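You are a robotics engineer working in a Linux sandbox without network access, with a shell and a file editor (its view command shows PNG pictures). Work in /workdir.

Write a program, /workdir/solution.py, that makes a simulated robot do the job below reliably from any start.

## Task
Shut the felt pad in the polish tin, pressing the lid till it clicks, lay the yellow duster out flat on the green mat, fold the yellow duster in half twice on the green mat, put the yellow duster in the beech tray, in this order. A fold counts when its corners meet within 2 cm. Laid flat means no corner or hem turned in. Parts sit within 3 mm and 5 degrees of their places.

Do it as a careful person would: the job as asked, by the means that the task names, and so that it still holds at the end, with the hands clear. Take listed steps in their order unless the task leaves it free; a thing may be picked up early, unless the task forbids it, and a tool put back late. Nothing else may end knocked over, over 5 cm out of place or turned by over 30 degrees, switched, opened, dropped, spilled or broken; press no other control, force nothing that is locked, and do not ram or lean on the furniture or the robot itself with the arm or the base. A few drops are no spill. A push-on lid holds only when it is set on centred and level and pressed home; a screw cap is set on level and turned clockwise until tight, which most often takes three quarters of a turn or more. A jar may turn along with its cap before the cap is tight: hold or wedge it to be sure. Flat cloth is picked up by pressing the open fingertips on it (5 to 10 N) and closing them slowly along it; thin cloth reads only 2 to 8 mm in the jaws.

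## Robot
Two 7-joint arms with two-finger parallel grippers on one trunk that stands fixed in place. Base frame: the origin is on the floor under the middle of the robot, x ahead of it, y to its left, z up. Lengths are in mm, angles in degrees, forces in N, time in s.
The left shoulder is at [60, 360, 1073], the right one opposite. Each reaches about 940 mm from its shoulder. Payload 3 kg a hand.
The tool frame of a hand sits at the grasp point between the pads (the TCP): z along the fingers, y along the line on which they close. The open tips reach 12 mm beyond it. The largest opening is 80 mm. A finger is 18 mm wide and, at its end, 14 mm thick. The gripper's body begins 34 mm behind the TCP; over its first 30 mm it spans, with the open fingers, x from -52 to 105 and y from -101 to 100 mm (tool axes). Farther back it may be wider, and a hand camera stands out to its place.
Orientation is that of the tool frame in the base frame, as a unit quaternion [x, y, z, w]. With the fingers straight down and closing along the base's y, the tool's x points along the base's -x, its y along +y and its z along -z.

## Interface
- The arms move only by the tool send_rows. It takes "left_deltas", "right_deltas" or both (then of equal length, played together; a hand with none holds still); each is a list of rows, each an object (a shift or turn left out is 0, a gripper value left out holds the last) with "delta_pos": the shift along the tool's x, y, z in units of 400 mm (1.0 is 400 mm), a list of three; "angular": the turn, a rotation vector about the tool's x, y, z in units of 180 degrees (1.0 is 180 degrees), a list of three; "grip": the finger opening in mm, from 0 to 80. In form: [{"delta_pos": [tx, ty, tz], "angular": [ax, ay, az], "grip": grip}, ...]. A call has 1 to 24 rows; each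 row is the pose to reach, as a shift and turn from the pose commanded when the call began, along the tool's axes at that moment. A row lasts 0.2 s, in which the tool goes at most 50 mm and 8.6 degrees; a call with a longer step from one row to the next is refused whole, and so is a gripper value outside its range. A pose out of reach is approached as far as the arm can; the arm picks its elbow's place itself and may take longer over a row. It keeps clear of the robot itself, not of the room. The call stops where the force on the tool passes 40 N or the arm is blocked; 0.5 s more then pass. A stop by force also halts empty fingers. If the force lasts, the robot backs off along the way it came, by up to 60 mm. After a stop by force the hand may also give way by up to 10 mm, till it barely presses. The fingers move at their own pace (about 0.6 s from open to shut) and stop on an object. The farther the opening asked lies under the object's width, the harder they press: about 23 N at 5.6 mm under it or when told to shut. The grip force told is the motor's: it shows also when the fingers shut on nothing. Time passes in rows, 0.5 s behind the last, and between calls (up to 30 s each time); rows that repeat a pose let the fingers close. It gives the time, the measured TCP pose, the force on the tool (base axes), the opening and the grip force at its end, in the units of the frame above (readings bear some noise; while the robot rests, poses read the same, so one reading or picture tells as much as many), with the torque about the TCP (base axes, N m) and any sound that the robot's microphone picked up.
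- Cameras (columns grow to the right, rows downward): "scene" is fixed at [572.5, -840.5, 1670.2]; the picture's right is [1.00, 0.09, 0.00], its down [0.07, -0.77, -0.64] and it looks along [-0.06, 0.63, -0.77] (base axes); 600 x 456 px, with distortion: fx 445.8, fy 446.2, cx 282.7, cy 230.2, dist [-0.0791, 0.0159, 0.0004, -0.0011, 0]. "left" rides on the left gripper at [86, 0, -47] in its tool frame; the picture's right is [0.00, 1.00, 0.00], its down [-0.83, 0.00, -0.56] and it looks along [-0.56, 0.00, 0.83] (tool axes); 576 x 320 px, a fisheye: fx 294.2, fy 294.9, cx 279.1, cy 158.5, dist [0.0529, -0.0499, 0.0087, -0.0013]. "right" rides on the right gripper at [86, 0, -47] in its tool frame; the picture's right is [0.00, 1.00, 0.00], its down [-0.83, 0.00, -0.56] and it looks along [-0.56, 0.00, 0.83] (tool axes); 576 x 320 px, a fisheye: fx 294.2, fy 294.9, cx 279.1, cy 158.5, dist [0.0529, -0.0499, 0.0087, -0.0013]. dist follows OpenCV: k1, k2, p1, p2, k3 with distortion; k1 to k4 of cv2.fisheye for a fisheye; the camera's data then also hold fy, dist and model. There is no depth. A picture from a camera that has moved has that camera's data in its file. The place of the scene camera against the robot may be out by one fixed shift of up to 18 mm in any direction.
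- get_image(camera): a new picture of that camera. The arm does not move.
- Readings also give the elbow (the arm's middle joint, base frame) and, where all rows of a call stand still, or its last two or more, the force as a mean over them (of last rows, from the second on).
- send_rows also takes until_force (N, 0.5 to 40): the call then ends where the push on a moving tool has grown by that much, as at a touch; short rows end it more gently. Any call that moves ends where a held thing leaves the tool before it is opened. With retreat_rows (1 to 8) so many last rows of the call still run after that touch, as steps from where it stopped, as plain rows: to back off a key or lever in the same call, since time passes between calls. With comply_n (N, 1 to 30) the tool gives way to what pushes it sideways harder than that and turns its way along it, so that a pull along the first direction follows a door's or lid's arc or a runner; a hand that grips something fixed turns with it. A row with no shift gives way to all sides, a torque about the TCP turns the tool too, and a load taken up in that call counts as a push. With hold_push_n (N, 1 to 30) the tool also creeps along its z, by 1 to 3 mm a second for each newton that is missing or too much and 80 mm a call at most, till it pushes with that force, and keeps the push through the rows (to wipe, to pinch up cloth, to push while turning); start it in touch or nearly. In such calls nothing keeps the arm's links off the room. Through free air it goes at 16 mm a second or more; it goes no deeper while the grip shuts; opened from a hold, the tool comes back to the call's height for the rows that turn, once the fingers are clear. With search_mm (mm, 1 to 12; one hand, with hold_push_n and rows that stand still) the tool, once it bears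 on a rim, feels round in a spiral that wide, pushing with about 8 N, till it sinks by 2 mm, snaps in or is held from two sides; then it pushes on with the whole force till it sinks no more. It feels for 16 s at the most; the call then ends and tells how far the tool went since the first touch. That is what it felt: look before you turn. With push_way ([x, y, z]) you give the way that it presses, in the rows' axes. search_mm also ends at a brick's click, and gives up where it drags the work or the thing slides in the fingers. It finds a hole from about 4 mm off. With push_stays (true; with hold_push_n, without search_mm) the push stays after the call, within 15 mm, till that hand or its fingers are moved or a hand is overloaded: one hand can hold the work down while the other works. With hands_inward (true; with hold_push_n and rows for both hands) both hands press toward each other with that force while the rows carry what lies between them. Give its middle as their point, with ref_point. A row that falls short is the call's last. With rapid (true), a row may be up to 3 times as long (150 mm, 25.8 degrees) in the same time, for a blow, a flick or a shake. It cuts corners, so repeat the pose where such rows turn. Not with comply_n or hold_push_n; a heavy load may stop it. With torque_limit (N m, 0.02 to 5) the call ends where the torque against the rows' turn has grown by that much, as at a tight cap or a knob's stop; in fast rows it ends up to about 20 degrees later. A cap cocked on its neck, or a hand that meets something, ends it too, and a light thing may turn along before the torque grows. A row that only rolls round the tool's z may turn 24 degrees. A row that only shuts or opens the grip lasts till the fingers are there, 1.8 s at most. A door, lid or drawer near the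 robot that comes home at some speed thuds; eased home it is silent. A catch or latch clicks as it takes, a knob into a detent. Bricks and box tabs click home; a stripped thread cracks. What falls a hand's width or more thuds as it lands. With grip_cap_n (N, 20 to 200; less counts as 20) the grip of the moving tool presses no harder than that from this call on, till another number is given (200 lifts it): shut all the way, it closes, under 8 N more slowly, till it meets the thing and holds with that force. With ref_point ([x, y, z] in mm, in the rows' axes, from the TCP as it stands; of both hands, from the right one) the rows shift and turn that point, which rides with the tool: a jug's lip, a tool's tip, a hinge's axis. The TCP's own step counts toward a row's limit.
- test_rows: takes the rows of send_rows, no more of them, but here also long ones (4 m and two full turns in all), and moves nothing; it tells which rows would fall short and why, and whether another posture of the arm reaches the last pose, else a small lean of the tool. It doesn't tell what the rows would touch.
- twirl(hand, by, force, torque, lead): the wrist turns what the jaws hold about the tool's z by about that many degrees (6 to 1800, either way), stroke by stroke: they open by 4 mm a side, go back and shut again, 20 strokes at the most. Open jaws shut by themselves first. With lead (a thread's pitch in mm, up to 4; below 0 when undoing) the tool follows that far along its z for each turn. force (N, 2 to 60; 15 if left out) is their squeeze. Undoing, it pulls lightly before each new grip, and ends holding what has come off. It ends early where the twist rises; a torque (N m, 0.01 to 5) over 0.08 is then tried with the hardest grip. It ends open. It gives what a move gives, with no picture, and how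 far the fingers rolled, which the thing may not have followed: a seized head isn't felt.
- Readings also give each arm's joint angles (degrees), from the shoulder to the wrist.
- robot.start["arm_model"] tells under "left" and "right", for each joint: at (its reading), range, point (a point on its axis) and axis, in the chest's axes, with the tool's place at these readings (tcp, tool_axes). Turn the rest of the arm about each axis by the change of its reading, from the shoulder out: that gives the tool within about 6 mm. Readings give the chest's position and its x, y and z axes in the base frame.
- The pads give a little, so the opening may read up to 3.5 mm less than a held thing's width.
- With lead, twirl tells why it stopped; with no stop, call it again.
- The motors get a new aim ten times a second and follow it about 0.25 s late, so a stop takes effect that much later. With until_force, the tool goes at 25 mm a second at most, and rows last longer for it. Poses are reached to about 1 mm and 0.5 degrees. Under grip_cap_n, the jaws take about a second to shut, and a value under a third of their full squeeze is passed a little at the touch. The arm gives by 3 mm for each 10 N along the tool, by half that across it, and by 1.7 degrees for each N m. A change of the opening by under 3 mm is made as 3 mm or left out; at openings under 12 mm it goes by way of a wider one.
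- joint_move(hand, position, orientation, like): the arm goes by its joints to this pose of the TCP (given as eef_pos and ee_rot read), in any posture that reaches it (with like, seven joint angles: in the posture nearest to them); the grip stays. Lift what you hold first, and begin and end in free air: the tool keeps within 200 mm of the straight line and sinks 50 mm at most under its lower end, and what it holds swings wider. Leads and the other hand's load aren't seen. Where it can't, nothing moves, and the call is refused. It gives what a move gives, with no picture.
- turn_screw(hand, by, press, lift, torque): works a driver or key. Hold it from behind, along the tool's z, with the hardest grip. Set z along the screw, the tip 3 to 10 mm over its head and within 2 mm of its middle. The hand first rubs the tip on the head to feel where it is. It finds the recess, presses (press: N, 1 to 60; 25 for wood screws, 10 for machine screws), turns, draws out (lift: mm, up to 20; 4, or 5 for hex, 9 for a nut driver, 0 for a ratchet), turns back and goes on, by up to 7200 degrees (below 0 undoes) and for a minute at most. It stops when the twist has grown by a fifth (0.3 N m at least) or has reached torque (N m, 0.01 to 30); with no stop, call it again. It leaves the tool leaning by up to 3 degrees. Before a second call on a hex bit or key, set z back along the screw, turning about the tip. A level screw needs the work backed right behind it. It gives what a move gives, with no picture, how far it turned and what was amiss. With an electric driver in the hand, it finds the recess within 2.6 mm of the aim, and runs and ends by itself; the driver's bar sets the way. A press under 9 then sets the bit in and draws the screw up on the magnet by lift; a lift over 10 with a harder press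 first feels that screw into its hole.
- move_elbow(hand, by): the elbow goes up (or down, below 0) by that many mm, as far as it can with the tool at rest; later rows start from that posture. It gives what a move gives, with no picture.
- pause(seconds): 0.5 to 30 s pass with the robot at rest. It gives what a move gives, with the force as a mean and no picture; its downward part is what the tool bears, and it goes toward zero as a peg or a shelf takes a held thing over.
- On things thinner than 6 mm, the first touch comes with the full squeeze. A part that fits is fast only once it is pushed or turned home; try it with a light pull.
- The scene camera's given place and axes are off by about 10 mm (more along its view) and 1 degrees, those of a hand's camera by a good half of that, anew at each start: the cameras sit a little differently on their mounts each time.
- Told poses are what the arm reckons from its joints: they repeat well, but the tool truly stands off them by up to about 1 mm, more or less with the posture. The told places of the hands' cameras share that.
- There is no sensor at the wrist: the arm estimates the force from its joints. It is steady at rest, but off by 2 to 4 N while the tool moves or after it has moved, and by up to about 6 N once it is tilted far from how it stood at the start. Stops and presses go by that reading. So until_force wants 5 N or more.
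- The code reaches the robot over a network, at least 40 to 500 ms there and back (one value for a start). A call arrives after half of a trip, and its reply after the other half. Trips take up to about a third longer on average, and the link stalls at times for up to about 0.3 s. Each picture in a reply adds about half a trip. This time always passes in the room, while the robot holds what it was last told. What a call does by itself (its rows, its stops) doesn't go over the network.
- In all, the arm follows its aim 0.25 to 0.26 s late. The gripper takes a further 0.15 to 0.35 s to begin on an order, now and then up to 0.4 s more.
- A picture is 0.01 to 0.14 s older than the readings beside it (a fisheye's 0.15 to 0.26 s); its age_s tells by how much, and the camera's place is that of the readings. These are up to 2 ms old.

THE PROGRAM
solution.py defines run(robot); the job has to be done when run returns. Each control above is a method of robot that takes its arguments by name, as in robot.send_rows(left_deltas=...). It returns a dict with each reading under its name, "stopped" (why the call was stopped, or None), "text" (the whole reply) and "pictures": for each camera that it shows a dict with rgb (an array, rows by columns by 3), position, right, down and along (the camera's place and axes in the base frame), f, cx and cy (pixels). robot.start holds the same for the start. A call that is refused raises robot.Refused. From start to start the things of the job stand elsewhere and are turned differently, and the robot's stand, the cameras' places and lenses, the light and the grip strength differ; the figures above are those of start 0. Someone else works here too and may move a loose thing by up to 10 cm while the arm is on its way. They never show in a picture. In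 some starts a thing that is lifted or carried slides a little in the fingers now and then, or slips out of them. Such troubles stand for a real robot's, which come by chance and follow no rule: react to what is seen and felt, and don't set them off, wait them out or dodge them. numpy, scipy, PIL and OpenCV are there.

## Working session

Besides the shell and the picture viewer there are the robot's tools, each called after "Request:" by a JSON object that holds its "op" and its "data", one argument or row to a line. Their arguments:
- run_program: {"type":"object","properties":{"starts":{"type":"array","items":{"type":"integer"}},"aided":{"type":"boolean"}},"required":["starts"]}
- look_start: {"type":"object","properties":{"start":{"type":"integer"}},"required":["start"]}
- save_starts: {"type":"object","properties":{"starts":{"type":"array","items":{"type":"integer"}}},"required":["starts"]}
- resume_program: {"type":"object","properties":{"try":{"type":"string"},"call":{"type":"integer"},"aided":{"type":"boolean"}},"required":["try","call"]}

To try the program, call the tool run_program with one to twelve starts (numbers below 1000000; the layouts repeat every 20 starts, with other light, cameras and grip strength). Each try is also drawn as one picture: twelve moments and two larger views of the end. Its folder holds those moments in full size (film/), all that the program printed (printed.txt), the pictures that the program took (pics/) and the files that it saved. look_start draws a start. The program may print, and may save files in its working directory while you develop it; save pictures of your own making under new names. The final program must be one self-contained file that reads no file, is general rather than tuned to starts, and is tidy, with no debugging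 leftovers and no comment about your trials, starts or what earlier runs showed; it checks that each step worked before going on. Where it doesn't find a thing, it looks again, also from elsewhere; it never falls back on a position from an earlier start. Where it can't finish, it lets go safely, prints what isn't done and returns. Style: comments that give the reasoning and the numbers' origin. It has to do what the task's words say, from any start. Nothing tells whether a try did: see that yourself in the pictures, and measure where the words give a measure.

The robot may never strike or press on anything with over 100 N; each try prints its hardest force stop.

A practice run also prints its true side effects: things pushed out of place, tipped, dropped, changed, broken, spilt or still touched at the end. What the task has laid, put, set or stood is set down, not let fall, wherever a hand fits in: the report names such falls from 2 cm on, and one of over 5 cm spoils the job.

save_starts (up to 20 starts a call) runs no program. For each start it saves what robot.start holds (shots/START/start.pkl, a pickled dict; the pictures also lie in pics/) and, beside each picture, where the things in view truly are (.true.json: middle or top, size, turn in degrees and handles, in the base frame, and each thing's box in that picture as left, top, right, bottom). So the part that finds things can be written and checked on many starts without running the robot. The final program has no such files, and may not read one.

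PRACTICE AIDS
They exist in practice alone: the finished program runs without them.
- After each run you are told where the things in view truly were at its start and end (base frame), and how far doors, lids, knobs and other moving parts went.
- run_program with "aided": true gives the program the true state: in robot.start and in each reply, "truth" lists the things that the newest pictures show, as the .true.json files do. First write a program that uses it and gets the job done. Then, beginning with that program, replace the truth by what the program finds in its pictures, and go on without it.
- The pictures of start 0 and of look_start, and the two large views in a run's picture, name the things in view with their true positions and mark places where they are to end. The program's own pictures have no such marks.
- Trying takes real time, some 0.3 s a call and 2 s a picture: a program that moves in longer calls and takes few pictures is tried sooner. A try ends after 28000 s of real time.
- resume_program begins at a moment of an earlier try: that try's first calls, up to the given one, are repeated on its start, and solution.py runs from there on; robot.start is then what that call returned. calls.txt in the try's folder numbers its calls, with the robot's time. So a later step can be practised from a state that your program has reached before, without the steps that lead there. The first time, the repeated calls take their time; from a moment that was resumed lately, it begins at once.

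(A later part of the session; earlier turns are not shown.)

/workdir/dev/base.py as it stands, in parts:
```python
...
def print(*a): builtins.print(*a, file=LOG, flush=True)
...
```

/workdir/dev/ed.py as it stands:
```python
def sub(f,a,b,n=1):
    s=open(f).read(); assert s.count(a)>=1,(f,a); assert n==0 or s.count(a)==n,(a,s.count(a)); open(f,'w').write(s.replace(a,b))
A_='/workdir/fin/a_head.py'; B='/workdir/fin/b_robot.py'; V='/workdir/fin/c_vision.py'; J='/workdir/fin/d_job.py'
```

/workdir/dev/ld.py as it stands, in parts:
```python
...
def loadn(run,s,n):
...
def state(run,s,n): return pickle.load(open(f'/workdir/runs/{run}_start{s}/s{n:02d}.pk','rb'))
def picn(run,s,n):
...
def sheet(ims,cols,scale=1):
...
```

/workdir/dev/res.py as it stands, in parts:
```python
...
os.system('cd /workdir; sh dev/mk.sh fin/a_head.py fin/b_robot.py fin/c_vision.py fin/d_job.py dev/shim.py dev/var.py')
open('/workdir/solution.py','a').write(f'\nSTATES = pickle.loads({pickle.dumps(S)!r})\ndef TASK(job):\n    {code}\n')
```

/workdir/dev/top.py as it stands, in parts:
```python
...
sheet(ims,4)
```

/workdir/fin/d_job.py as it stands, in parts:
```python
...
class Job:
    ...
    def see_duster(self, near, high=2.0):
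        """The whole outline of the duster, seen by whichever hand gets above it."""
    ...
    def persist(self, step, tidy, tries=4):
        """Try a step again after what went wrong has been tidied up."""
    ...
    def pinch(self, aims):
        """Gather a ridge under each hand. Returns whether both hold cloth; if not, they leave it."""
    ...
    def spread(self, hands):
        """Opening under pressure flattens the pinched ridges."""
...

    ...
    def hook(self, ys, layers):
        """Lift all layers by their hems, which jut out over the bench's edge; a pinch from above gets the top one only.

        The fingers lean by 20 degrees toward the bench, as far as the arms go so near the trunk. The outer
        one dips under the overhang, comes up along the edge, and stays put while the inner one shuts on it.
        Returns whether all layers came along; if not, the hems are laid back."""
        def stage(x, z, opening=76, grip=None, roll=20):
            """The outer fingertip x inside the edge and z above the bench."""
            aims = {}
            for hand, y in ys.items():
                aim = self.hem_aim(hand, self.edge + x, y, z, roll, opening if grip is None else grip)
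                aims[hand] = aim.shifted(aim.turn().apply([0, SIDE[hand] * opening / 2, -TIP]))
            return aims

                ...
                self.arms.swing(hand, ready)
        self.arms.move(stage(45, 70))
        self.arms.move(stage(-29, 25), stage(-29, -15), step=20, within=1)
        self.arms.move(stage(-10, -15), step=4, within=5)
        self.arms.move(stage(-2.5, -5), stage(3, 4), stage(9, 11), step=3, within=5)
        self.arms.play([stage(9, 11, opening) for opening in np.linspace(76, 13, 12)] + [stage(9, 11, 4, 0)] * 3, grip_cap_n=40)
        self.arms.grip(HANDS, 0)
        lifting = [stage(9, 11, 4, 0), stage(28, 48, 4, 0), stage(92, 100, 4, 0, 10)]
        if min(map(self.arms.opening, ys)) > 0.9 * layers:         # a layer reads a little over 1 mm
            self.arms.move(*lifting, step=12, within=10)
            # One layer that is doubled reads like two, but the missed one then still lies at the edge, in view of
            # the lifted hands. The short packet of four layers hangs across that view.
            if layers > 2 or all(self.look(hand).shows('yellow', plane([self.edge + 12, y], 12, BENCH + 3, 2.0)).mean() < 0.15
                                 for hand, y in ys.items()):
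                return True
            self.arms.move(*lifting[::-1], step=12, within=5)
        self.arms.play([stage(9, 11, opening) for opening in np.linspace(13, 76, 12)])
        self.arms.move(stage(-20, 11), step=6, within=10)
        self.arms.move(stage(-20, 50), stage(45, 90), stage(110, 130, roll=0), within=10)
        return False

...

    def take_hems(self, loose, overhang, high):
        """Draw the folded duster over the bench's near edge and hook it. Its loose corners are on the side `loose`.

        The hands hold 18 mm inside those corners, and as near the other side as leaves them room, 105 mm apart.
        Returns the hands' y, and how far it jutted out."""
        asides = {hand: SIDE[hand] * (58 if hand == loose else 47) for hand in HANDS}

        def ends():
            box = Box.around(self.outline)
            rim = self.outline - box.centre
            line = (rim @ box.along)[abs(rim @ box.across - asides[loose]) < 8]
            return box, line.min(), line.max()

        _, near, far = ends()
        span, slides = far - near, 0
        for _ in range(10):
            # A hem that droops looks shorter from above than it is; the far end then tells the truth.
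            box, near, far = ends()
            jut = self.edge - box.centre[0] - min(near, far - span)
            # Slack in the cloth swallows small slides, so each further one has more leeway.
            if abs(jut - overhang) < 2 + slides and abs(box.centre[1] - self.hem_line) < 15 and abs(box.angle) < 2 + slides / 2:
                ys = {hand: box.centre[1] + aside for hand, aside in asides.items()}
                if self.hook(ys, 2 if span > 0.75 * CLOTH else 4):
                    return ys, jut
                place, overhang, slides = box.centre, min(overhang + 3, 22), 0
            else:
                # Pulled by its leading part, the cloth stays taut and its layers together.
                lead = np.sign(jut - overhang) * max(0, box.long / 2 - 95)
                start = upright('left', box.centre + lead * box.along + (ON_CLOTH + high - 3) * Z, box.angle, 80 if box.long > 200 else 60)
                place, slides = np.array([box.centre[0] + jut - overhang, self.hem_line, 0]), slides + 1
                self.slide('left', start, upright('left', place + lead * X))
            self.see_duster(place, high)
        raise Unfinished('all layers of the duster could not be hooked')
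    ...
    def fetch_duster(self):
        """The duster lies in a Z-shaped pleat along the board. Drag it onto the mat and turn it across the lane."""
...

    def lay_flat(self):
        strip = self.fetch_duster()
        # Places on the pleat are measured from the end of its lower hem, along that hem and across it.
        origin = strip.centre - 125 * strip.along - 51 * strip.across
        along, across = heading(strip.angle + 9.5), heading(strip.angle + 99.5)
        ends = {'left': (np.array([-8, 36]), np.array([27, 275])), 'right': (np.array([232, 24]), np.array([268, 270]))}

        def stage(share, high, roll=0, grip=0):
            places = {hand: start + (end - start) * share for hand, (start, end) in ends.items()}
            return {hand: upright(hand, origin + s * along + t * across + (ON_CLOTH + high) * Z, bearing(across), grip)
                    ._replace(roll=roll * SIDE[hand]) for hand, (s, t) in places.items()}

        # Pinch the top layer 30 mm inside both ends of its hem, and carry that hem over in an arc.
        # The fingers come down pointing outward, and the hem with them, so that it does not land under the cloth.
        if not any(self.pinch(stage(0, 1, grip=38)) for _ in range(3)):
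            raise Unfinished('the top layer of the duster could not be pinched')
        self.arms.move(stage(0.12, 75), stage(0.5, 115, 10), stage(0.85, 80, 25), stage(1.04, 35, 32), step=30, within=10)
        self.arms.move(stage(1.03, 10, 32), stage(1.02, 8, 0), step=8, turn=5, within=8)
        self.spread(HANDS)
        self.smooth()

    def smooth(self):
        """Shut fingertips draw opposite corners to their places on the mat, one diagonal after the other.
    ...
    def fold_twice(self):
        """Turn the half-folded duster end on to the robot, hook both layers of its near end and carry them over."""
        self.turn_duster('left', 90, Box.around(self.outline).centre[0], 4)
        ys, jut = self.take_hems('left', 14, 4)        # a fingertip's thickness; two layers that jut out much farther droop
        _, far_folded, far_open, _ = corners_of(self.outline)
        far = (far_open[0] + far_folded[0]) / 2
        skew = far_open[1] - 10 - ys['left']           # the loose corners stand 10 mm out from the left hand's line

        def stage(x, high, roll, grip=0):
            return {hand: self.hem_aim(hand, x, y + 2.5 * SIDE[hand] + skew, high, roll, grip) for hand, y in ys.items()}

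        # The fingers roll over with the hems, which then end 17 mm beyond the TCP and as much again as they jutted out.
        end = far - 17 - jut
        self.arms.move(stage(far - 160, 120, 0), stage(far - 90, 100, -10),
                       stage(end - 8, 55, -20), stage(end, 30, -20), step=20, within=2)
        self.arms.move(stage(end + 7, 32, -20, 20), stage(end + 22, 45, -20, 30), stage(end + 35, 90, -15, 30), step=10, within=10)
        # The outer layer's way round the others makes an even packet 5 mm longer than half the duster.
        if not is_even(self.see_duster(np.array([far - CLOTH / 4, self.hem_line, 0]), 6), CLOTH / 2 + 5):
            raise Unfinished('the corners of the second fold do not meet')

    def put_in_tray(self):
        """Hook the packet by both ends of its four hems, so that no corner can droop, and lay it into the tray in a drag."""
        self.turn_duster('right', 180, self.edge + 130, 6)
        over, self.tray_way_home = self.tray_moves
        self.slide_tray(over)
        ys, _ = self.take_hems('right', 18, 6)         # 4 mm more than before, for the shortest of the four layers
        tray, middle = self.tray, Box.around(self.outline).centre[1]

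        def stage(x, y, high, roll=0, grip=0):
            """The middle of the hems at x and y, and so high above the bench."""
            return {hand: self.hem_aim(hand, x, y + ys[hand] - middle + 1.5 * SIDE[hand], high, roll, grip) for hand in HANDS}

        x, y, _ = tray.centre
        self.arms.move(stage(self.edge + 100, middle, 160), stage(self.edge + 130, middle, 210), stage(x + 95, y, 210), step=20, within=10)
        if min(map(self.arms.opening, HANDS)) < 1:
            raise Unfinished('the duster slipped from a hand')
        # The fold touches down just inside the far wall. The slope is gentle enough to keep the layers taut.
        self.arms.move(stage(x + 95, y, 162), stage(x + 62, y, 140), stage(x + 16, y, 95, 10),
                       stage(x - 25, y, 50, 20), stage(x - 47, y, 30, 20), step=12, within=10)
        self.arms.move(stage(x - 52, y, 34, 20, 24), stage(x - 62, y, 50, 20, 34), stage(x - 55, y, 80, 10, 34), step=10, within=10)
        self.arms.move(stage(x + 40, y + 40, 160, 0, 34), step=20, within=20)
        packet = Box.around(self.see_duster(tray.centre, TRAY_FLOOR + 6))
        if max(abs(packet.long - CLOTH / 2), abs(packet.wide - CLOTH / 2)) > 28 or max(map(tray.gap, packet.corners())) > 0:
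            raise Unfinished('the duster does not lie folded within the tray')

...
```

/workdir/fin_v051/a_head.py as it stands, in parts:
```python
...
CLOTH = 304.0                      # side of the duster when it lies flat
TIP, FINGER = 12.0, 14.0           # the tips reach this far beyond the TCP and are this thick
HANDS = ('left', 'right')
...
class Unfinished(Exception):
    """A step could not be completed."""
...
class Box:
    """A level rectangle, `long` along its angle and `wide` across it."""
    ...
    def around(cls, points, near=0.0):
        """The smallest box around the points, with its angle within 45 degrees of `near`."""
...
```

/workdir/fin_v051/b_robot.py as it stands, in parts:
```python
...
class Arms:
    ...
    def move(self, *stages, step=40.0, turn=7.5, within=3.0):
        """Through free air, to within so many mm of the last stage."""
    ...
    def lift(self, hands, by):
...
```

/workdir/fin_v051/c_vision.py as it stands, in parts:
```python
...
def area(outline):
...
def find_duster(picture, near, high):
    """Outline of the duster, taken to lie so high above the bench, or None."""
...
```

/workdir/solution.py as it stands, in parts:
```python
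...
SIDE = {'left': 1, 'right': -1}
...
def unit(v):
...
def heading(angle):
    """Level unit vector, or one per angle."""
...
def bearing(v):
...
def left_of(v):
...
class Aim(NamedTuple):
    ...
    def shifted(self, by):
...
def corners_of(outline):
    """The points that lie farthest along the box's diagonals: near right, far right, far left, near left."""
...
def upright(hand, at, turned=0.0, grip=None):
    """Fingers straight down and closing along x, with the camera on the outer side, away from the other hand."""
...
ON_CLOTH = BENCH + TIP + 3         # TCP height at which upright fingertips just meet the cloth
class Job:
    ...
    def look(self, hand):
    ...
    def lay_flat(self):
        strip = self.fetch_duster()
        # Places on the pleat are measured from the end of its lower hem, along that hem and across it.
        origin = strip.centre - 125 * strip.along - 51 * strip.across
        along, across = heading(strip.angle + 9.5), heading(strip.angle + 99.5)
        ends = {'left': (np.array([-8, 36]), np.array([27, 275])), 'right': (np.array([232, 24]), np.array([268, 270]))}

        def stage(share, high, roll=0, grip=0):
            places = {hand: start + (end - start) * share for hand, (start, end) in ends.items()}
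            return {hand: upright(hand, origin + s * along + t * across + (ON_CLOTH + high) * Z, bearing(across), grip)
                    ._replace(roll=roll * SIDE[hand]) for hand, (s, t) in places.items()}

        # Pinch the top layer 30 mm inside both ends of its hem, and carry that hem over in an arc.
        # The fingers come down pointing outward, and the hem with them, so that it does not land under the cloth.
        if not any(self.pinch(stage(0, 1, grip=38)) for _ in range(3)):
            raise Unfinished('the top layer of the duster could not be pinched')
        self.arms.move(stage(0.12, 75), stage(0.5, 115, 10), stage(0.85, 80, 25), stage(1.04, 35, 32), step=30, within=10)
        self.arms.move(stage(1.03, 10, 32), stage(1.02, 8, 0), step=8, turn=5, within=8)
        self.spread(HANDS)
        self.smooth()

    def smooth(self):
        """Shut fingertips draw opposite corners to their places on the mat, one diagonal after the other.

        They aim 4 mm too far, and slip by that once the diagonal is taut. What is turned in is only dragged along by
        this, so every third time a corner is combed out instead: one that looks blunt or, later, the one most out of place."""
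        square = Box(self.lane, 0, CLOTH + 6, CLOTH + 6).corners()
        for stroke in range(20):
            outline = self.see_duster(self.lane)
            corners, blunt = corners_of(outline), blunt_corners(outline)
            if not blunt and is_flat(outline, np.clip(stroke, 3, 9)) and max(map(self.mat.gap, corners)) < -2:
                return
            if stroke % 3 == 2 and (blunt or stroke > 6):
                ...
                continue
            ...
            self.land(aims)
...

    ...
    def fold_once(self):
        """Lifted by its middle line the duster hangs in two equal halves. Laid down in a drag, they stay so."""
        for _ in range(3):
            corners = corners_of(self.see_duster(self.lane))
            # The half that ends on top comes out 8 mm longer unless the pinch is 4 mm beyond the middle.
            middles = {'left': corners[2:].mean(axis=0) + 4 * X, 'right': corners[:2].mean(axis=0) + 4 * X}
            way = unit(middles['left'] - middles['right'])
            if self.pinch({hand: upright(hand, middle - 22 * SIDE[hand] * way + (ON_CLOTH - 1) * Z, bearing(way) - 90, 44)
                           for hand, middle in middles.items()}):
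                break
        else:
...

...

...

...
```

```bash
cd /workdir; grep -a -B6 -A3 "comb_out\|pinch/press" runs/053_start266/log.txt | tail -16 | cut -c1-330; cat runs/053_start266/printed.txt
```

```text
#178 t=302.9 pinch/land n=4  l [403.7, 16.8, 756.5] F[1, 2, 1] o38.2 r [395.1, -224.1, 756.3] F[-1, 1, 0] o37.6   
#179 t=309.5 pinch/press n=4 {'hold_push_n': 7} l [404.5, 15.8, 755.4] F[-1, 3, 9] o2.5 r [395.8, -223.4, 755.6] F[-1, -2, 8] o3.2   
#180 t=310.8 lay_flat/pinch n=2  l [404.3, 15.8, 755.6] F[2, 2, 4] o2.5 r [394.9, -223.7, 756.0] F[0, 0, 3] o3.2   
#181 t=314.7 lay_flat n=14  l [652.3, -15.4, 787.8] F[-1, 1, -2] o2.5 r [651.8, -256.4, 789.7] F[-2, -1, -1] o3.0   
#182 t=317.8 lay_flat n=11  l [648.0, -16.9, 763.0] F[1, 0, -1] o2.5 r [646.4, -257.1, 763.0] F[-2, -1, -2] o2.9   
--
#215 t=399.1 see_duster/fly n=8  r [537.8, -130.1, 1110.2] F[0, -2, -2] o80.0   
#217 PIC p40_smooth-see_duster right ([[444, 3, 741], [710, -114, 741], [559, -317, 743], [421, -161, 741]], 0.65, 774.0)
#218 t=402.4 see_duster/fly n=2  r [544.0, -176.6, 1109.3] F[-1, 0, -2] o80.0   
#220 PIC p41_smooth-see_duster right ([[444, 3, 741], [710, -114, 741], [559, -317, 743], [421, -161, 741]], 0.65, 774.0)
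#221 t=408.8 pinch/land n=13  r [386.2, -218.3, 783.7] F[-2, 2, -1] o36.0   
#222 t=410.4 pinch/land n=3  r [387.9, -218.4, 754.1] F[-2, 1, -2] o36.0   
#223 t=411.6 pinch/press n=4 {'hold_push_n': 7} r [387.3, -218.4, 752.2] F[0, -1, 3] o36.0 stopped in row 2 (right hand): the force on the tool passed its limit at 40 N (the readings are from after the stop); the commanded pose is now the measured one  
#224 t=413.4 let_go n=1 {'grip_cap_n': 40} l [481.5, 272.6, 1009.2] F[0, 2, -1] o40.0 r [387.3, -218.4, 752.2] F[0, 0, 0] o40.0   
#225 t=415.7 let_go/rise n=4  r [387.7, -218.0, 879.7] F[0, -2, -2] o40.0   
#226 t=419.1 see_tray/fly n=9  r [520.1, -434.6, 1110.8] F[-1, 0, -1] o80.0   
Trying again: the pad is not in the jaws.
Stopped: a move was stopped (stopped in row 2 (right hand): the force on the tool passed its limit at 40 N (the readings are from after the stop); the commanded pose is now the measured one). Not done: lay the duster flat, fold it once, fold it again, put it in the tray, put back what was moved aside.
```

```bash
cd /workdir; python - <<'E'
exec(open('/workdir/dev/ed.py').read())
sub(J,'''        Returns whether all layers came along; if not, the hems are laid back."""''','''        It rises as soon as it meets the hems, since they stick to its pad and would be bent under by a level push.
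        Returns 0 if all layers came along. If not, they are laid back, and it returns how much farther they should jut out."""''')
sub(J,'''        if min(map(self.arms.opening, ys)) > 0.9 * layers:         # a layer reads a little over 1 mm
''','''        # A layer reads a little over 1 mm; a drooping hem that stands crosswise between the pads reads 13 mm.
        crosswise = max(map(self.arms.opening, ys)) > 9
        if min(map(self.arms.opening, ys)) > 0.9 * layers and not crosswise:
''')
sub(J,'''                                 for hand, y in ys.items()):
                return True''','''                                 for hand, y in ys.items()):
                return 0''')
sub(J,'''stage(110, 130, roll=0), within=10)
        return False''','''stage(110, 130, roll=0), within=10)
        return -4 if crosswise else 3''')
sub(J,"def take_hems(self, loose, overhang, high):","def take_hems(self, loose, high):")
sub(J,'''        span, slides = far - near, 0
''','''        span, slides, overhang = far - near, 0, FINGER         # hems that jut out much farther than that droop
''')
sub(J,'''                if self.hook(ys, 2 if span > 0.75 * CLOTH else 4):
                    return ys, jut
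                place, overhang, slides = box.centre, min(overhang + 3, 22), 0''','''                farther = self.hook(ys, 2 if span > 0.75 * CLOTH else 4)
                if not farther:
                    return ys, jut
                place, overhang, slides = box.centre, np.clip(overhang + farther, 10, 22), 0''')
sub(J,"self.take_hems('left', 14, 4)        # a fingertip's thickness; two layers that jut out much farther droop","self.take_hems('left', 4)")
sub(J,"self.take_hems('right', 18, 6)         # 4 mm more than before, for the shortest of the four layers","self.take_hems('right', 6)")
sub(J,'''    def lay_flat(self):
        strip = self.fetch_duster()
''','''    def lay_flat(self):
        self.open_pleat(self.fetch_duster())
        self.persist(self.smooth, lambda: self.arms.lift(HANDS, 60), 2)

    def open_pleat(self, strip):
        """Pinch the top layer 30 mm inside both ends of its hem, and carry that hem over in an arc.

        If lower layers came along, the hem is taken again where it landed, and lifted until all the duster hangs from it."""
''')
sub(J,'''        # Pinch the top layer 30 mm inside both ends of its hem, and carry that hem over in an arc.
        # The fingers come down pointing outward, and the hem with them, so that it does not land under the cloth.
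        if not any(self.pinch(stage(0, 1, grip=38)) for _ in range(3)):
            raise Unfinished('the top layer of the duster could not be pinched')
        self.arms.move(stage(0.12, 75), stage(0.5, 115, 10), stage(0.85, 80, 25), stage(1.04, 35, 32), step=30, within=10)
        self.arms.move(stage(1.03, 10, 32), stage(1.02, 8, 0), step=8, turn=5, within=8)
        self.spread(HANDS)
        self.smooth()
''','''        arc = stage(0.12, 75), stage(0.5, 115, 10)
        hang = stage(0.9, 140), stage(0.5, 300), stage(-0.1, 300), stage(0.1, 255), stage(0.5, 170, 10)
        for start, way in (0, arc), (1, hang), (1, hang):
            if not any(self.pinch(stage(start, 1, grip=38)) for _ in range(3)):
                raise Unfinished('the top layer of the duster could not be pinched')
            # The fingers come down pointing outward, and the hem with them, so that it does not land under the cloth.
            self.arms.move(*way, stage(0.85, 80, 25), stage(1.04, 35, 32), step=30, within=10)
            self.arms.move(stage(1.03, 10, 32), stage(1.02, 8, 0), step=8, turn=5, within=8)
            self.spread(HANDS)
            if area(self.see_duster(self.lane)) > 0.72 * CLOTH ** 2:       # ripples alone take up to a fifth
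                return
        raise Unfinished('the pleat did not open')
''')
E
grep -a "PIC" runs/053_start266/log.txt | sed -n 36,39p | cut -c1-100; python - <<'E'
exec(open('/workdir/dev/ld.py').read())
import os
for d in sorted(glob.glob('/workdir/runs/05[123]_start*')):
    run,s=os.path.basename(d).split('_start'); n=int(os.path.basename(sorted(glob.glob(d+'/p*smooth-see_duster.pkl'))[0])[1:3])
    pic,tr=picn(run,s,n); o=find_duster(pic,np.array(tr['yellow duster']['centre'])*[1,1,0],2)
    print(s,round(area(o)/304**2,2),end=' | ')
E
```

```text
#166 PIC p36_push_board-see_board left ([[413, -203, 741], [368, -144, 741], [663, -97, 750], [711, 
#176 PIC p37_fetch_duster-see_duster left ([[367, 9, 741], [433, 44, 741], [431, -255, 750], [367, -
#191 PIC p38_smooth-see_duster right ([[455, -105, 741], [666, 12, 741], [663, -291, 741], [538, -25
#204 PIC p39_smooth-see_duster right ([[443, -16, 741], [718, -8, 741], [543, -248, 741], [418, -156
240 0.85 | 241 0.8 | 243 0.77 | 245 0.76 | 248 0.77 | 250 0.78 | 252 0.77 | 253 0.79 | 255 0.76 | 256 0.78 | 258 0.77 | 259 0.81 | 213 0.91 | 223 0.94 | 240 0.95 | 243 0.93 | 245 0.9 | 252 0.83 | 255 0.87 | 258 0.89 | 260 0.89 | 262 0.88 | 264 0.88 | 266 0.45 | 267 0.9 | 269 0.89 | 270 0.88 | 271 0.9 | 272 0.9 | 274 0.88 | 275 0.95 | 277 0.88 | 
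```

```bash
cd /workdir; python - <<'E' > /tmp/strip.txt
exec(open('/workdir/dev/ld.py').read())
pic,tr=picn('053',266,37); st=state('053',266,37); b=Box.around(find_duster(pic,st['lane']-140*X,6),-100)
print(f"Box({b.centre.tolist()},{b.angle},{b.long},{b.wide})")
E
cat /tmp/strip.txt; python dev/res.py "job.open_pleat($(cat /tmp/strip.txt)); job.smooth()" 053:266:37
```

```text
Box([399.5044860839844, -123.164306640625, 0.0],-98.71974182128906,338.7019958496094,117.7488784790039)
053_start266 call 176 t=297.1
```

Request:
{"op": "resume_program", "data": {
  "try": "053_start266",
  "call": 176,
  "aided": true
}}

```text
start 266: the program ran to its end; ended at 406 s after 52 calls; force stops 0; side effects: none; picture: runs/062_start266/film.png
truly, at the start (base frame, mm): polish tin middle [787.0, -346.0, 760.0], turned 105.0 degrees; felt pad middle [702.0, -525.0, 749.0], turned -6.0 degrees; red tin lid middle [544.0, -532.0, 748.0], turned 169.0 degrees; yellow duster middle [516.0, 184.0, 765.0], its own corners [[393.0, 129.0, 761.0], [346.0, 195.0, 761.0], [642.0, 242.0, 773.0], [688.0, 169.0, 761.0]], 37% lying open; green mat top [538.0, -100.0, 740.0], turned -90.0 degrees; beech tray top [520.0, -326.0, 746.0], turned -94.0 degrees; polished walnut board middle [509.0, 154.0, 750.0], turned -97.0 degrees; raised ash panel middle [563.0, 385.0, 808.0], turned -90.0 degrees; beech tray middle [520.0, -326.0, 753.0], turned -94.0 degrees; raised ash panel middle [633.0, 385.0, 808.0], turned -90.0 degrees; oak end rail middle [418.0, 360.0, 750.0], turned -91.0 degrees; oak double grooved rail middle [418.0, 430.0, 750.0], turned -88.0 degrees
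truly, at the end (base frame, mm): polish tin middle [791.0, -346.0, 760.0], turned 107.0 degrees; red tin lid middle [791.0, -346.0, 778.0], turned 174.0 degrees; yellow duster middle [544.0, -130.0, 741.0], its own corners [[391.0, 29.0, 741.0], [696.0, 26.0, 745.0], [690.0, -285.0, 741.0], [383.0, -276.0, 741.0]], 100% lying open; green mat top [538.0, -100.0, 740.0], turned -90.0 degrees; beech tray top [520.0, -436.0, 746.0], turned -90.0 degrees; raised ash panel middle [563.0, 385.0, 808.0], turned -90.0 degrees; raised ash panel middle [633.0, 385.0, 808.0], turned -90.0 degrees; oak end rail middle [418.0, 360.0, 750.0], turned -91.0 degrees; polished walnut board middle [509.0, 154.0, 750.0], turned -97.0 degrees; oak double grooved rail middle [418.0, 430.0, 750.0], turned -88.0 degrees
```

```bash
cd /workdir; for d in runs/062_*; do echo $d; grep -a "PIC\|pinch\|short" $d/log.txt | cut -c1-200; done; python dev/top.py 062 266:1 266:2 266:3 266:4
```

```text
runs/062_start266
#1 t=300.5 pinch/land n=11  l [403.3, 18.2, 786.4] F[0, -1, -1] o38.2 r [396.5, -223.8, 784.9] F[-2, 0, 0] o37.6   
#2 t=302.3 pinch/land n=4  l [403.8, 16.0, 756.4] F[-2, 0, -2] o38.2 r [395.4, -223.9, 756.0] F[-2, 1, 1] o37.6   
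#3 t=308.8 pinch/press n=4 {'hold_push_n': 7} l [404.8, 15.2, 755.3] F[0, 3, 7] o2.5 r [395.8, -223.6, 755.4] F[-2, 2, 6] o2.5   
#4 t=310.1 open_pleat/pinch n=2  l [404.3, 15.6, 755.6] F[1, 1, 3] o2.5 r [395.7, -223.9, 755.7] F[-2, 2, 3] o2.5   
#15 PIC p01_open_pleat-see_duster right ([[441, 33, 741], [695, 8, 741], [680, -292, 741], [404, -262, 741]], 0.89, 768.0)
#18 PIC p02_smooth-see_duster right ([[441, 33, 741], [695, 8, 741], [680, -292, 741], [404, -262, 741]], 0.89, 768.0)
#29 PIC p03_smooth-see_duster right ([[442, 28, 741], [699, 28, 741], [704, -275, 741], [402, -256, 741]], 0.92, 757.0)
#40 PIC p04_smooth-see_duster right ([[382, 26, 741], [679, 29, 747], [697, -279, 741], [394, -278, 741]], 0.98, 752.0)
#52 PIC p05_smooth-see_duster right ([[391, 29, 741], [696, 26, 745], [690, -285, 741], [383, -276, 741]], 1.0, 747.0)
```

View /workdir/viz/a.png

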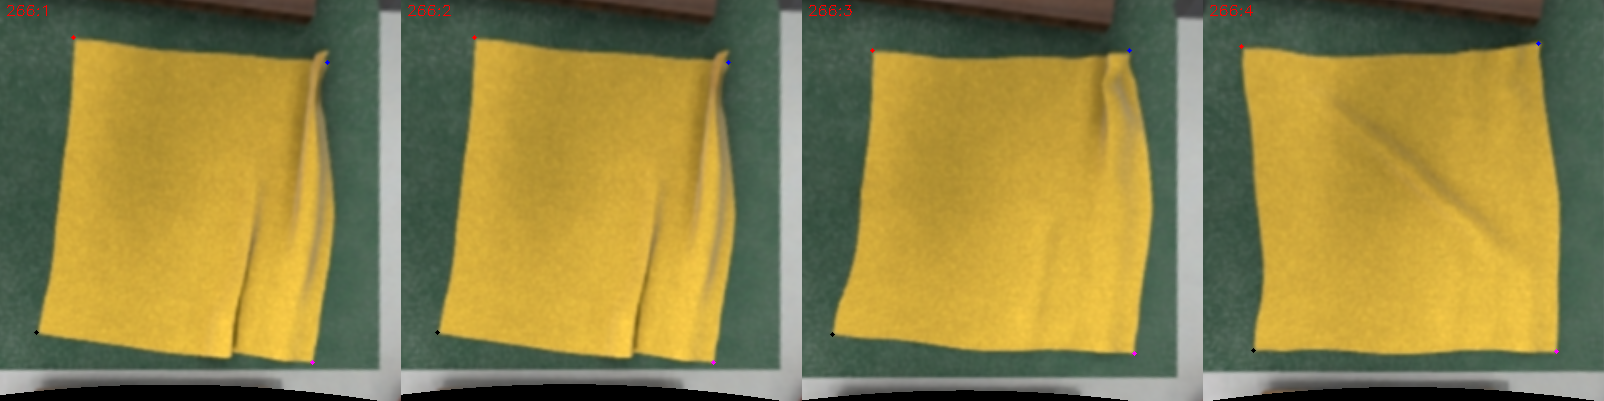

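```bash
cd /workdir; python dev/res.py "job.open_pleat($(cat /tmp/strip.txt)); job.smooth()" 053:266:37:185; sed -i 's/in (0, arc), (1, hang), (1, hang):/in (1, hang), (1, hang):/' solution.py
```

```text
053_start266 call 185 t=323.7
```

Request:
{"op": "resume_program", "data": {
  "try": "053_start266",
  "call": 185,
  "aided": true
}}

```text
start 266: the program ran to its end; ended at 399 s after 31 calls; force stops 0; side effects: none; picture: runs/063_start266/film.png
truly, at the start (base frame, mm): polish tin middle [787.0, -346.0, 760.0], turned 105.0 degrees; felt pad middle [702.0, -525.0, 749.0], turned -6.0 degrees; red tin lid middle [544.0, -532.0, 748.0], turned 169.0 degrees; yellow duster middle [516.0, 184.0, 765.0], its own corners [[393.0, 129.0, 761.0], [346.0, 195.0, 761.0], [642.0, 242.0, 773.0], [688.0, 169.0, 761.0]], 37% lying open; green mat top [538.0, -100.0, 740.0], turned -90.0 degrees; beech tray top [520.0, -326.0, 746.0], turned -94.0 degrees; polished walnut board middle [509.0, 154.0, 750.0], turned -97.0 degrees; raised ash panel middle [563.0, 385.0, 808.0], turned -90.0 degrees; beech tray middle [520.0, -326.0, 753.0], turned -94.0 degrees; raised ash panel middle [633.0, 385.0, 808.0], turned -90.0 degrees; oak end rail middle [418.0, 360.0, 750.0], turned -91.0 degrees; oak double grooved rail middle [418.0, 430.0, 750.0], turned -88.0 degrees
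truly, at the end (base frame, mm): polish tin middle [791.0, -346.0, 760.0], turned 107.0 degrees; red tin lid middle [791.0, -346.0, 778.0], turned 174.0 degrees; yellow duster middle [627.0, -167.0, 749.0], its own corners [[485.0, -86.0, 741.0], [702.0, -1.0, 741.0], [659.0, -297.0, 755.0], [602.0, -227.0, 741.0]], 41% lying open; green mat top [538.0, -100.0, 740.0], turned -90.0 degrees; beech tray top [520.0, -436.0, 746.0], turned -90.0 degrees; raised ash panel middle [563.0, 385.0, 808.0], turned -90.0 degrees; raised ash panel middle [633.0, 385.0, 808.0], turned -90.0 degrees; oak end rail middle [418.0, 360.0, 750.0], turned -91.0 degrees; polished walnut board middle [509.0, 154.0, 750.0], turned -97.0 degrees; oak double grooved rail middle [418.0, 430.0, 750.0], turned -88.0 degrees
Unfinished: the pleat did not open
```

```bash
cd /workdir; for d in runs/063_*; do echo $d; grep -a "PIC\|pinch\|short" $d/log.txt | cut -c1-200; done; python dev/top.py 063 266:1 266:2 266:3 266:4
```

```text
runs/063_start266
#1 t=326.2 pinch/land n=4  l [643.1, -14.7, 785.1] F[0, 0, 0] o38.0 r [641.0, -256.1, 786.6] F[0, 0, 0] o38.4   
#2 t=327.9 pinch/land n=4  l [643.7, -14.8, 756.0] F[0, 0, 0] o38.0 r [642.5, -255.4, 756.2] F[0, 0, 0] o38.4   
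#3 t=331.2 pinch/press n=4 {'hold_push_n': 7} l [644.5, -16.0, 755.3] F[0, 1, 8] o2.9 r [642.8, -255.7, 755.6] F[0, 1, 6] o3.5   
#4 t=332.5 open_pleat/pinch n=2  l [644.5, -15.9, 755.4] F[0, -1, 4] o2.9 r [642.6, -255.7, 755.6] F[2, 1, 4] o3.5   
#16 PIC p01_open_pleat-see_duster right ([[487, -82, 741], [679, 3, 741], [646, -265, 752], [573, -229, 741]], 0.42, 769.0)
#17 t=363.8 pinch/land n=12  l [642.4, -16.0, 786.2] F[-1, 3, 1] o38.4 r [640.6, -255.7, 786.6] F[0, 0, 0] o38.4   
#18 t=365.6 pinch/land n=4  l [643.8, -14.1, 755.5] F[-2, 1, 1] o38.4 r [641.8, -256.5, 756.3] F[-1, 0, 0] o38.4   
#19 t=368.3 pinch/press n=4 {'hold_push_n': 7} l [643.5, -14.8, 755.3] F[-2, 1, 6] o2.2 r [642.7, -256.7, 755.6] F[0, 2, 7] o3.6   
#20 t=369.6 open_pleat/pinch n=2  l [642.7, -14.5, 755.4] F[-2, 2, 3] o2.2 r [642.5, -256.7, 755.9] F[0, 1, 2] o3.6   
#31 PIC p02_open_pleat-see_duster right ([[485, -86, 741], [702, -1, 741], [659, -297, 755], [602, -227, 741]], 0.41, 776.0)Traceback (most recent call last):
  File "/workdir/dev/top.py", line 5, in <module>
    s,n=map(int,a.split(':')); pic,tr=picn(run,s,n); st=state(run,s,n); d=tr['yellow duster']; c=np.array(d['own_corners']); m=np.array(d['centre'])
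                                      ~~~~^^^^^^^^^
  File "<string>", line 15, in picn
  File "<string>", line 10, in loadn
IndexError: list index out of range
```

View /workdir/viz/a.png

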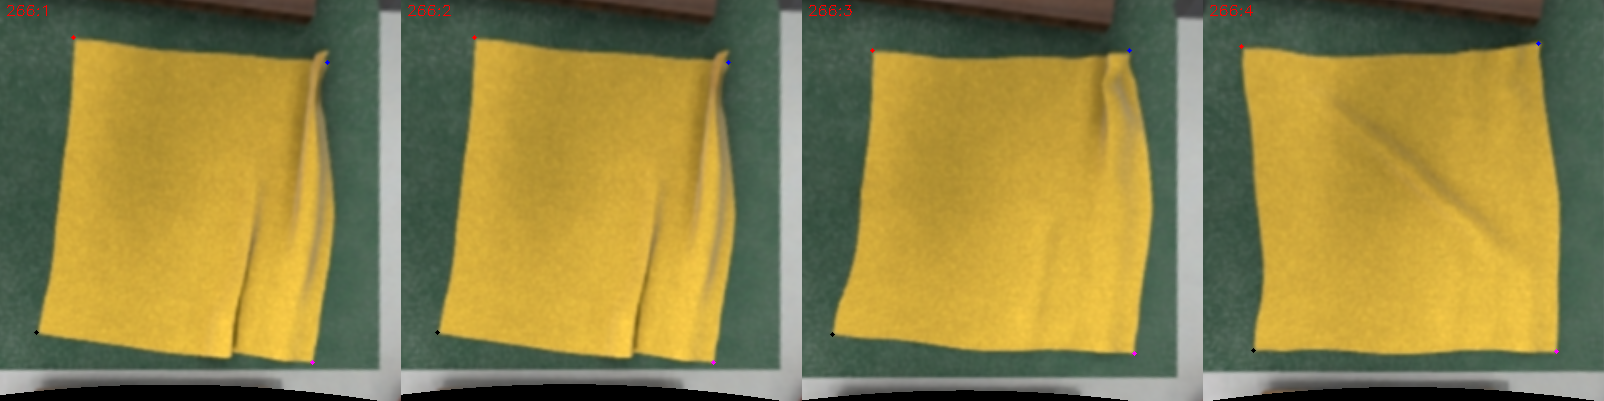

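```bash
cd /workdir; python dev/top.py 063 266:1 266:2
```

```text
(no output)
```

View /workdir/viz/a.png

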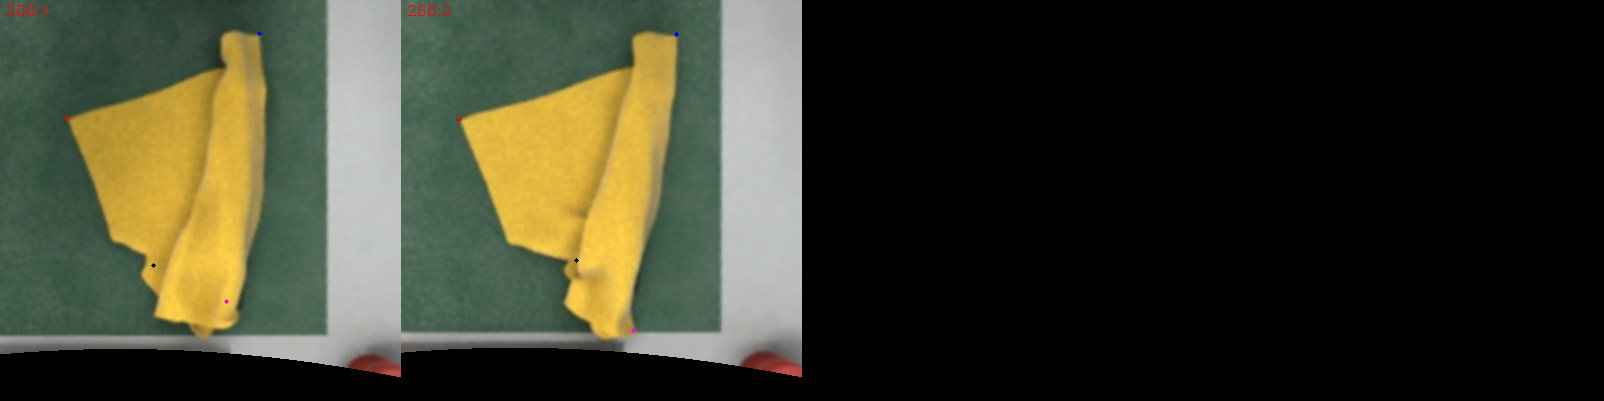

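```bash
cd /workdir; python dev/res.py "job.open_pleat($(cat /tmp/strip.txt)); job.smooth()" 053:266:37:185; python - <<'E'
exec(open('/workdir/dev/ed.py').read())
S='/workdir/solution.py'
sub(S,'in (0, arc), (1, hang), (1, hang):','in (1, hang),:')
sub(S,"np.array([232, 24]), np.array([268, 270])","np.array([197, 24]), np.array([233, 270])")
sub(S,"            self.arms.move(*way, stage(0.85","            self.arms.move(*way[:2],step=30,within=10); self.look('right'); self.arms.move(*way[2:], stage(0.85")
E
```

```text
053_start266 call 185 t=323.7
```

Request:
{"op": "resume_program", "data": {
  "try": "053_start266",
  "call": 185,
  "aided": true
}}

```text
start 266: the program ran to its end; ended at 363 s after 17 calls; force stops 0; side effects: none; picture: runs/064_start266/film.png
truly, at the start (base frame, mm): polish tin middle [787.0, -346.0, 760.0], turned 105.0 degrees; felt pad middle [702.0, -525.0, 749.0], turned -6.0 degrees; red tin lid middle [544.0, -532.0, 748.0], turned 169.0 degrees; yellow duster middle [516.0, 184.0, 765.0], its own corners [[393.0, 129.0, 761.0], [346.0, 195.0, 761.0], [642.0, 242.0, 773.0], [688.0, 169.0, 761.0]], 37% lying open; green mat top [538.0, -100.0, 740.0], turned -90.0 degrees; beech tray top [520.0, -326.0, 746.0], turned -94.0 degrees; polished walnut board middle [509.0, 154.0, 750.0], turned -97.0 degrees; raised ash panel middle [563.0, 385.0, 808.0], turned -90.0 degrees; beech tray middle [520.0, -326.0, 753.0], turned -94.0 degrees; raised ash panel middle [633.0, 385.0, 808.0], turned -90.0 degrees; oak end rail middle [418.0, 360.0, 750.0], turned -91.0 degrees; oak double grooved rail middle [418.0, 430.0, 750.0], turned -88.0 degrees
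truly, at the end (base frame, mm): polish tin middle [791.0, -346.0, 760.0], turned 107.0 degrees; red tin lid middle [791.0, -346.0, 778.0], turned 174.0 degrees; yellow duster middle [623.0, -162.0, 748.0], its own corners [[499.0, -78.0, 741.0], [686.0, 4.0, 741.0], [656.0, -289.0, 757.0], [581.0, -255.0, 741.0]], 40% lying open; green mat top [538.0, -100.0, 740.0], turned -90.0 degrees; beech tray top [520.0, -436.0, 746.0], turned -90.0 degrees; raised ash panel middle [563.0, 385.0, 808.0], turned -90.0 degrees; raised ash panel middle [633.0, 385.0, 808.0], turned -90.0 degrees; oak end rail middle [418.0, 360.0, 750.0], turned -91.0 degrees; polished walnut board middle [509.0, 154.0, 750.0], turned -97.0 degrees; oak double grooved rail middle [418.0, 430.0, 750.0], turned -88.0 degrees
Unfinished: the pleat did not open
```

```bash
cd /workdir; for d in runs/064_*; do echo $d; grep -a "PIC\|pinch\|short" $d/log.txt | cut -c1-200; done; python dev/top.py 064 266:2
```

```text
runs/064_start266
#1 t=325.6 pinch/land n=4  l [643.3, -14.6, 786.1] F[0, 2, -1] o38.0 r [641.2, -220.8, 786.3] F[0, -1, 0] o38.4   
#2 t=327.4 pinch/land n=4  l [643.4, -15.3, 756.6] F[0, 1, 1] o38.0 r [640.8, -220.9, 756.8] F[-1, -1, 0] o38.4   
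#3 t=331.3 pinch/press n=4 {'hold_push_n': 7} l [644.4, -16.7, 755.7] F[-2, 0, 7] o2.9 r [642.1, -221.3, 756.0] F[-1, 1, 7] o3.6   
#4 t=332.7 open_pleat/pinch n=2  l [644.4, -16.7, 756.0] F[-2, -1, 5] o2.7 r [642.0, -221.4, 756.1] F[0, 1, 4] o3.6   
#7 PIC p01_TASK-open_pleat right ([[520, -105, 841], [536, 26, 1030], [524, -261, 1071], [531, -243, 928]], 0.16, 1071.0)
#17 PIC p02_open_pleat-see_duster right ([[499, -78, 741], [686, 4, 741], [656, -289, 757], [581, -255, 741]], 0.4, 770.0)
```

View /workdir/viz/a.png

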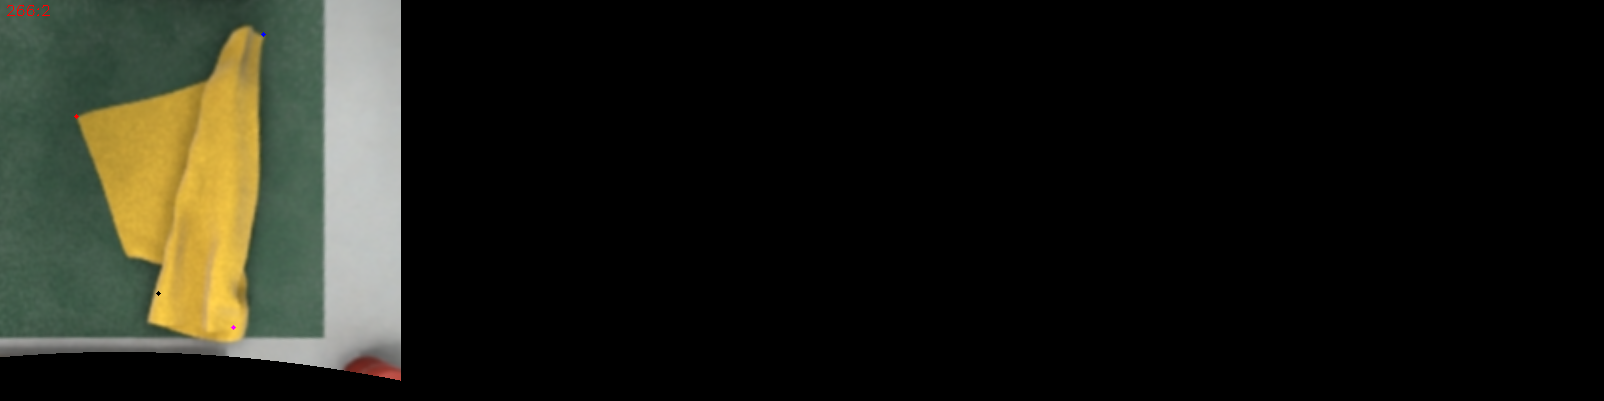

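```bash
cd /workdir; python dev/res.py "A=job.arms; a=upright('left',np.array([643,-15,756.]),0,38)
    job.pinch({'left':a}); a=a._replace(grip=0)
    A.move({'left':a.shifted(np.array([-30,-30,150]))},{'left':a.shifted(np.array([-100,-100,420]))},step=30,within=10)
    A.robot.get_image(camera='scene')" 053:266:37:185
```

```text
053_start266 call 185 t=323.7
```

Request:
{"op": "resume_program", "data": {
  "try": "053_start266",
  "call": 185,
  "aided": true
}}

```text
start 266: the program ran to its end; ended at 340 s after 8 calls; force stops 0; side effects: pk cloth is still touched; picture: runs/065_start266/film.png
truly, at the start (base frame, mm): polish tin middle [787.0, -346.0, 760.0], turned 105.0 degrees; felt pad middle [702.0, -525.0, 749.0], turned -6.0 degrees; red tin lid middle [544.0, -532.0, 748.0], turned 169.0 degrees; yellow duster middle [516.0, 184.0, 765.0], its own corners [[393.0, 129.0, 761.0], [346.0, 195.0, 761.0], [642.0, 242.0, 773.0], [688.0, 169.0, 761.0]], 37% lying open; green mat top [538.0, -100.0, 740.0], turned -90.0 degrees; beech tray top [520.0, -326.0, 746.0], turned -94.0 degrees; polished walnut board middle [509.0, 154.0, 750.0], turned -97.0 degrees; raised ash panel middle [563.0, 385.0, 808.0], turned -90.0 degrees; beech tray middle [520.0, -326.0, 753.0], turned -94.0 degrees; raised ash panel middle [633.0, 385.0, 808.0], turned -90.0 degrees; oak end rail middle [418.0, 360.0, 750.0], turned -91.0 degrees; oak double grooved rail middle [418.0, 430.0, 750.0], turned -88.0 degrees
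truly, at the end (base frame, mm): polish tin middle [791.0, -346.0, 760.0], turned 107.0 degrees; red tin lid middle [791.0, -346.0, 778.0], turned 174.0 degrees; yellow duster middle [541.0, -149.0, 1025.0], its own corners [[530.0, -143.0, 952.0], [557.0, -87.0, 1155.0], [543.0, -191.0, 933.0], [549.0, -180.0, 841.0]], 14% lying open; green mat top [538.0, -100.0, 740.0], turned -90.0 degrees; beech tray top [520.0, -436.0, 746.0], turned -90.0 degrees; beech tray middle [520.0, -436.0, 753.0], turned -90.0 degrees
```

```bash
cd /workdir; for d in runs/065_*; do echo $d; grep -a "PIC\|pinch\|short" $d/log.txt | cut -c1-200; done; python - <<'E'
exec(open('/workdir/dev/ld.py').read())
sheet([loadn('065',266,1)[0]['rgb'][60:330,120:450]],1,2.5)
E
```

```text
runs/065_start266
#3 t=329.2 pinch/land n=4  l [643.0, -15.4, 786.6] F[1, 2, 0] o38.0   
#4 t=330.9 pinch/land n=4  l [642.9, -14.6, 755.5] F[-1, -1, 0] o38.0   
#5 t=334.1 pinch/press n=4 {'hold_push_n': 7} l [643.6, -15.2, 754.9] F[-1, 2, 8] o2.9   
#6 t=335.4 TASK/pinch n=2  l [643.3, -15.2, 755.1] F[0, 2, 5] o2.9   
#8 PIC p01__resumed-TASK scene ([[532, -141, 953], [557, -87, 1155], [562, -185, 933], [572, -172, 841]], 0.13, 1179.0)
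```

View /workdir/viz/a.png

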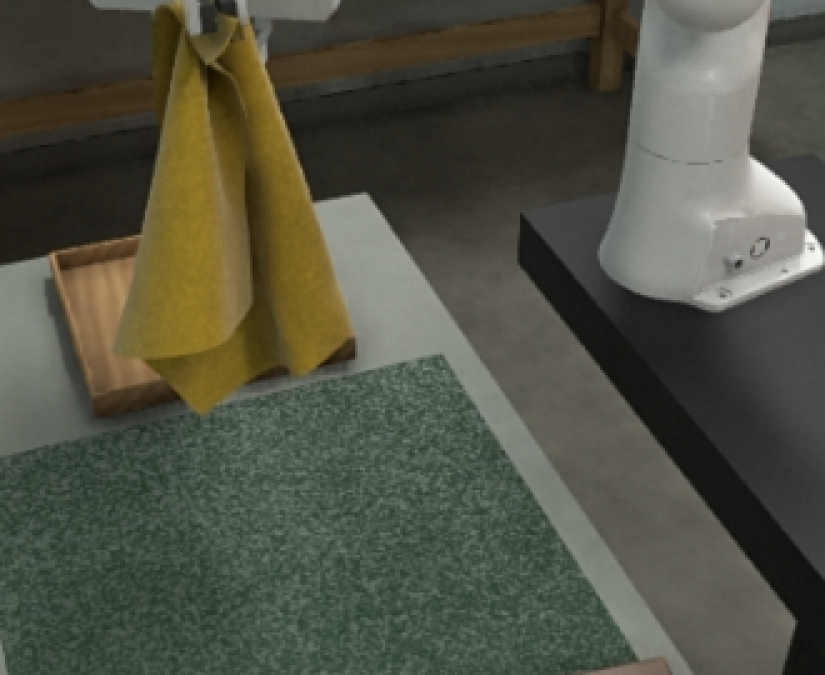

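```bash
cd /workdir; python - <<'E'
exec(open('/workdir/dev/ed.py').read())
s=open(J).read(); a=s.index("    def open_pleat(self, strip):"); b=s.index("    def smooth(self):")
s=s[:a]+'''    def open_pleat(self, strip):
        """Pinch the top layer 30 mm inside both ends of its hem, and carry that hem over in an arc."""
        # Places on the pleat are measured from the end of its lower hem, along that hem and across it.
        origin = strip.centre - 125 * strip.along - 51 * strip.across
        along, across = heading(strip.angle + 9.5), heading(strip.angle + 99.5)
        ends = {'left': (np.array([-8, 36]), np.array([27, 275])), 'right': (np.array([232, 24]), np.array([268, 270]))}

        def stage(share, high, roll=0, grip=0):
            places = {hand: start + (end - start) * share for hand, (start, end) in ends.items()}
            return {hand: upright(hand, origin + s * along + t * across + (ON_CLOTH + high) * Z, bearing(across), grip)
                    ._replace(roll=roll * SIDE[hand]) for hand, (s, t) in places.items()}

        aims, way = stage(0, 1, grip=38), [stage(0.12, 75), stage(0.5, 115, 10)]
        for _ in range(3):
            if not any(self.pinch(aims) for _ in range(3)):
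                raise Unfinished('the hem of the duster could not be pinched')
            # The fingers come down pointing outward, and the hem with them, so that it does not land under the cloth.
            self.arms.move(*way, stage(0.85, 80, 25), stage(1.04, 35, 32), step=30, within=10)
            self.arms.move(stage(1.03, 10, 32), stage(1.02, 8, 0), step=8, turn=5, within=8)
            self.spread(HANDS)
            if area(self.see_duster(self.lane)) > 0.72 * CLOTH ** 2:       # ripples alone take up to a fifth
                return
            # The right hand pinches over three layers and may have got them all. Both corners of the left hem
            # then lie free, and the duster falls open when it hangs from those.
            _, _, far, near = corners_of(self.outline)
            hem = unit(far - near)
            aims = {hand: upright(hand, corner - 28 * SIDE[hand] * hem - 28 * left_of(hem) + ON_CLOTH * Z, bearing(hem) - 90, 38)
                    for hand, corner in (('left', far), ('right', near))}
            way = [{hand: aim.shifted(200 * Z)._replace(grip=0) for hand, aim in aims.items()},
                   stage(0.5, 310), stage(-0.1, 300), stage(0.1, 255), stage(0.5, 170, 10)]
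        raise Unfinished('the pleat did not open')

'''+s[b:]
open(J,'w').write(s)
E
python dev/res.py "job.see_duster(job.lane); job.open_pleat($(cat /tmp/strip.txt)); job.smooth()" 053:266:37:185; python - <<'E'
exec(open('/workdir/dev/ed.py').read())
S='/workdir/solution.py'
sub(S,'''        for _ in range(3):
            if not any(self.pinch(aims) for _ in range(3)):
                raise Unfinished('the hem of the duster could not be pinched')
            # The fingers come down pointing outward, and the hem with them, so that it does not land under the cloth.
            self.arms.move(*way, stage(0.85, 80, 25), stage(1.04, 35, 32), step=30, within=10)
            self.arms.move(stage(1.03, 10, 32), stage(1.02, 8, 0), step=8, turn=5, within=8)
            self.spread(HANDS)
''','''        for _ in range(3):
            if _ and not any(self.pinch(aims) for _ in range(3)):
                raise Unfinished('the hem of the duster could not be pinched')
            if _:
                self.arms.move(*way, stage(0.85, 80, 25), stage(1.04, 35, 32), step=30, within=10)
                self.arms.move(stage(1.03, 10, 32), stage(1.02, 8, 0), step=8, turn=5, within=8)
                self.spread(HANDS)
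''')
E
```

```text
053_start266 call 185 t=323.7
```

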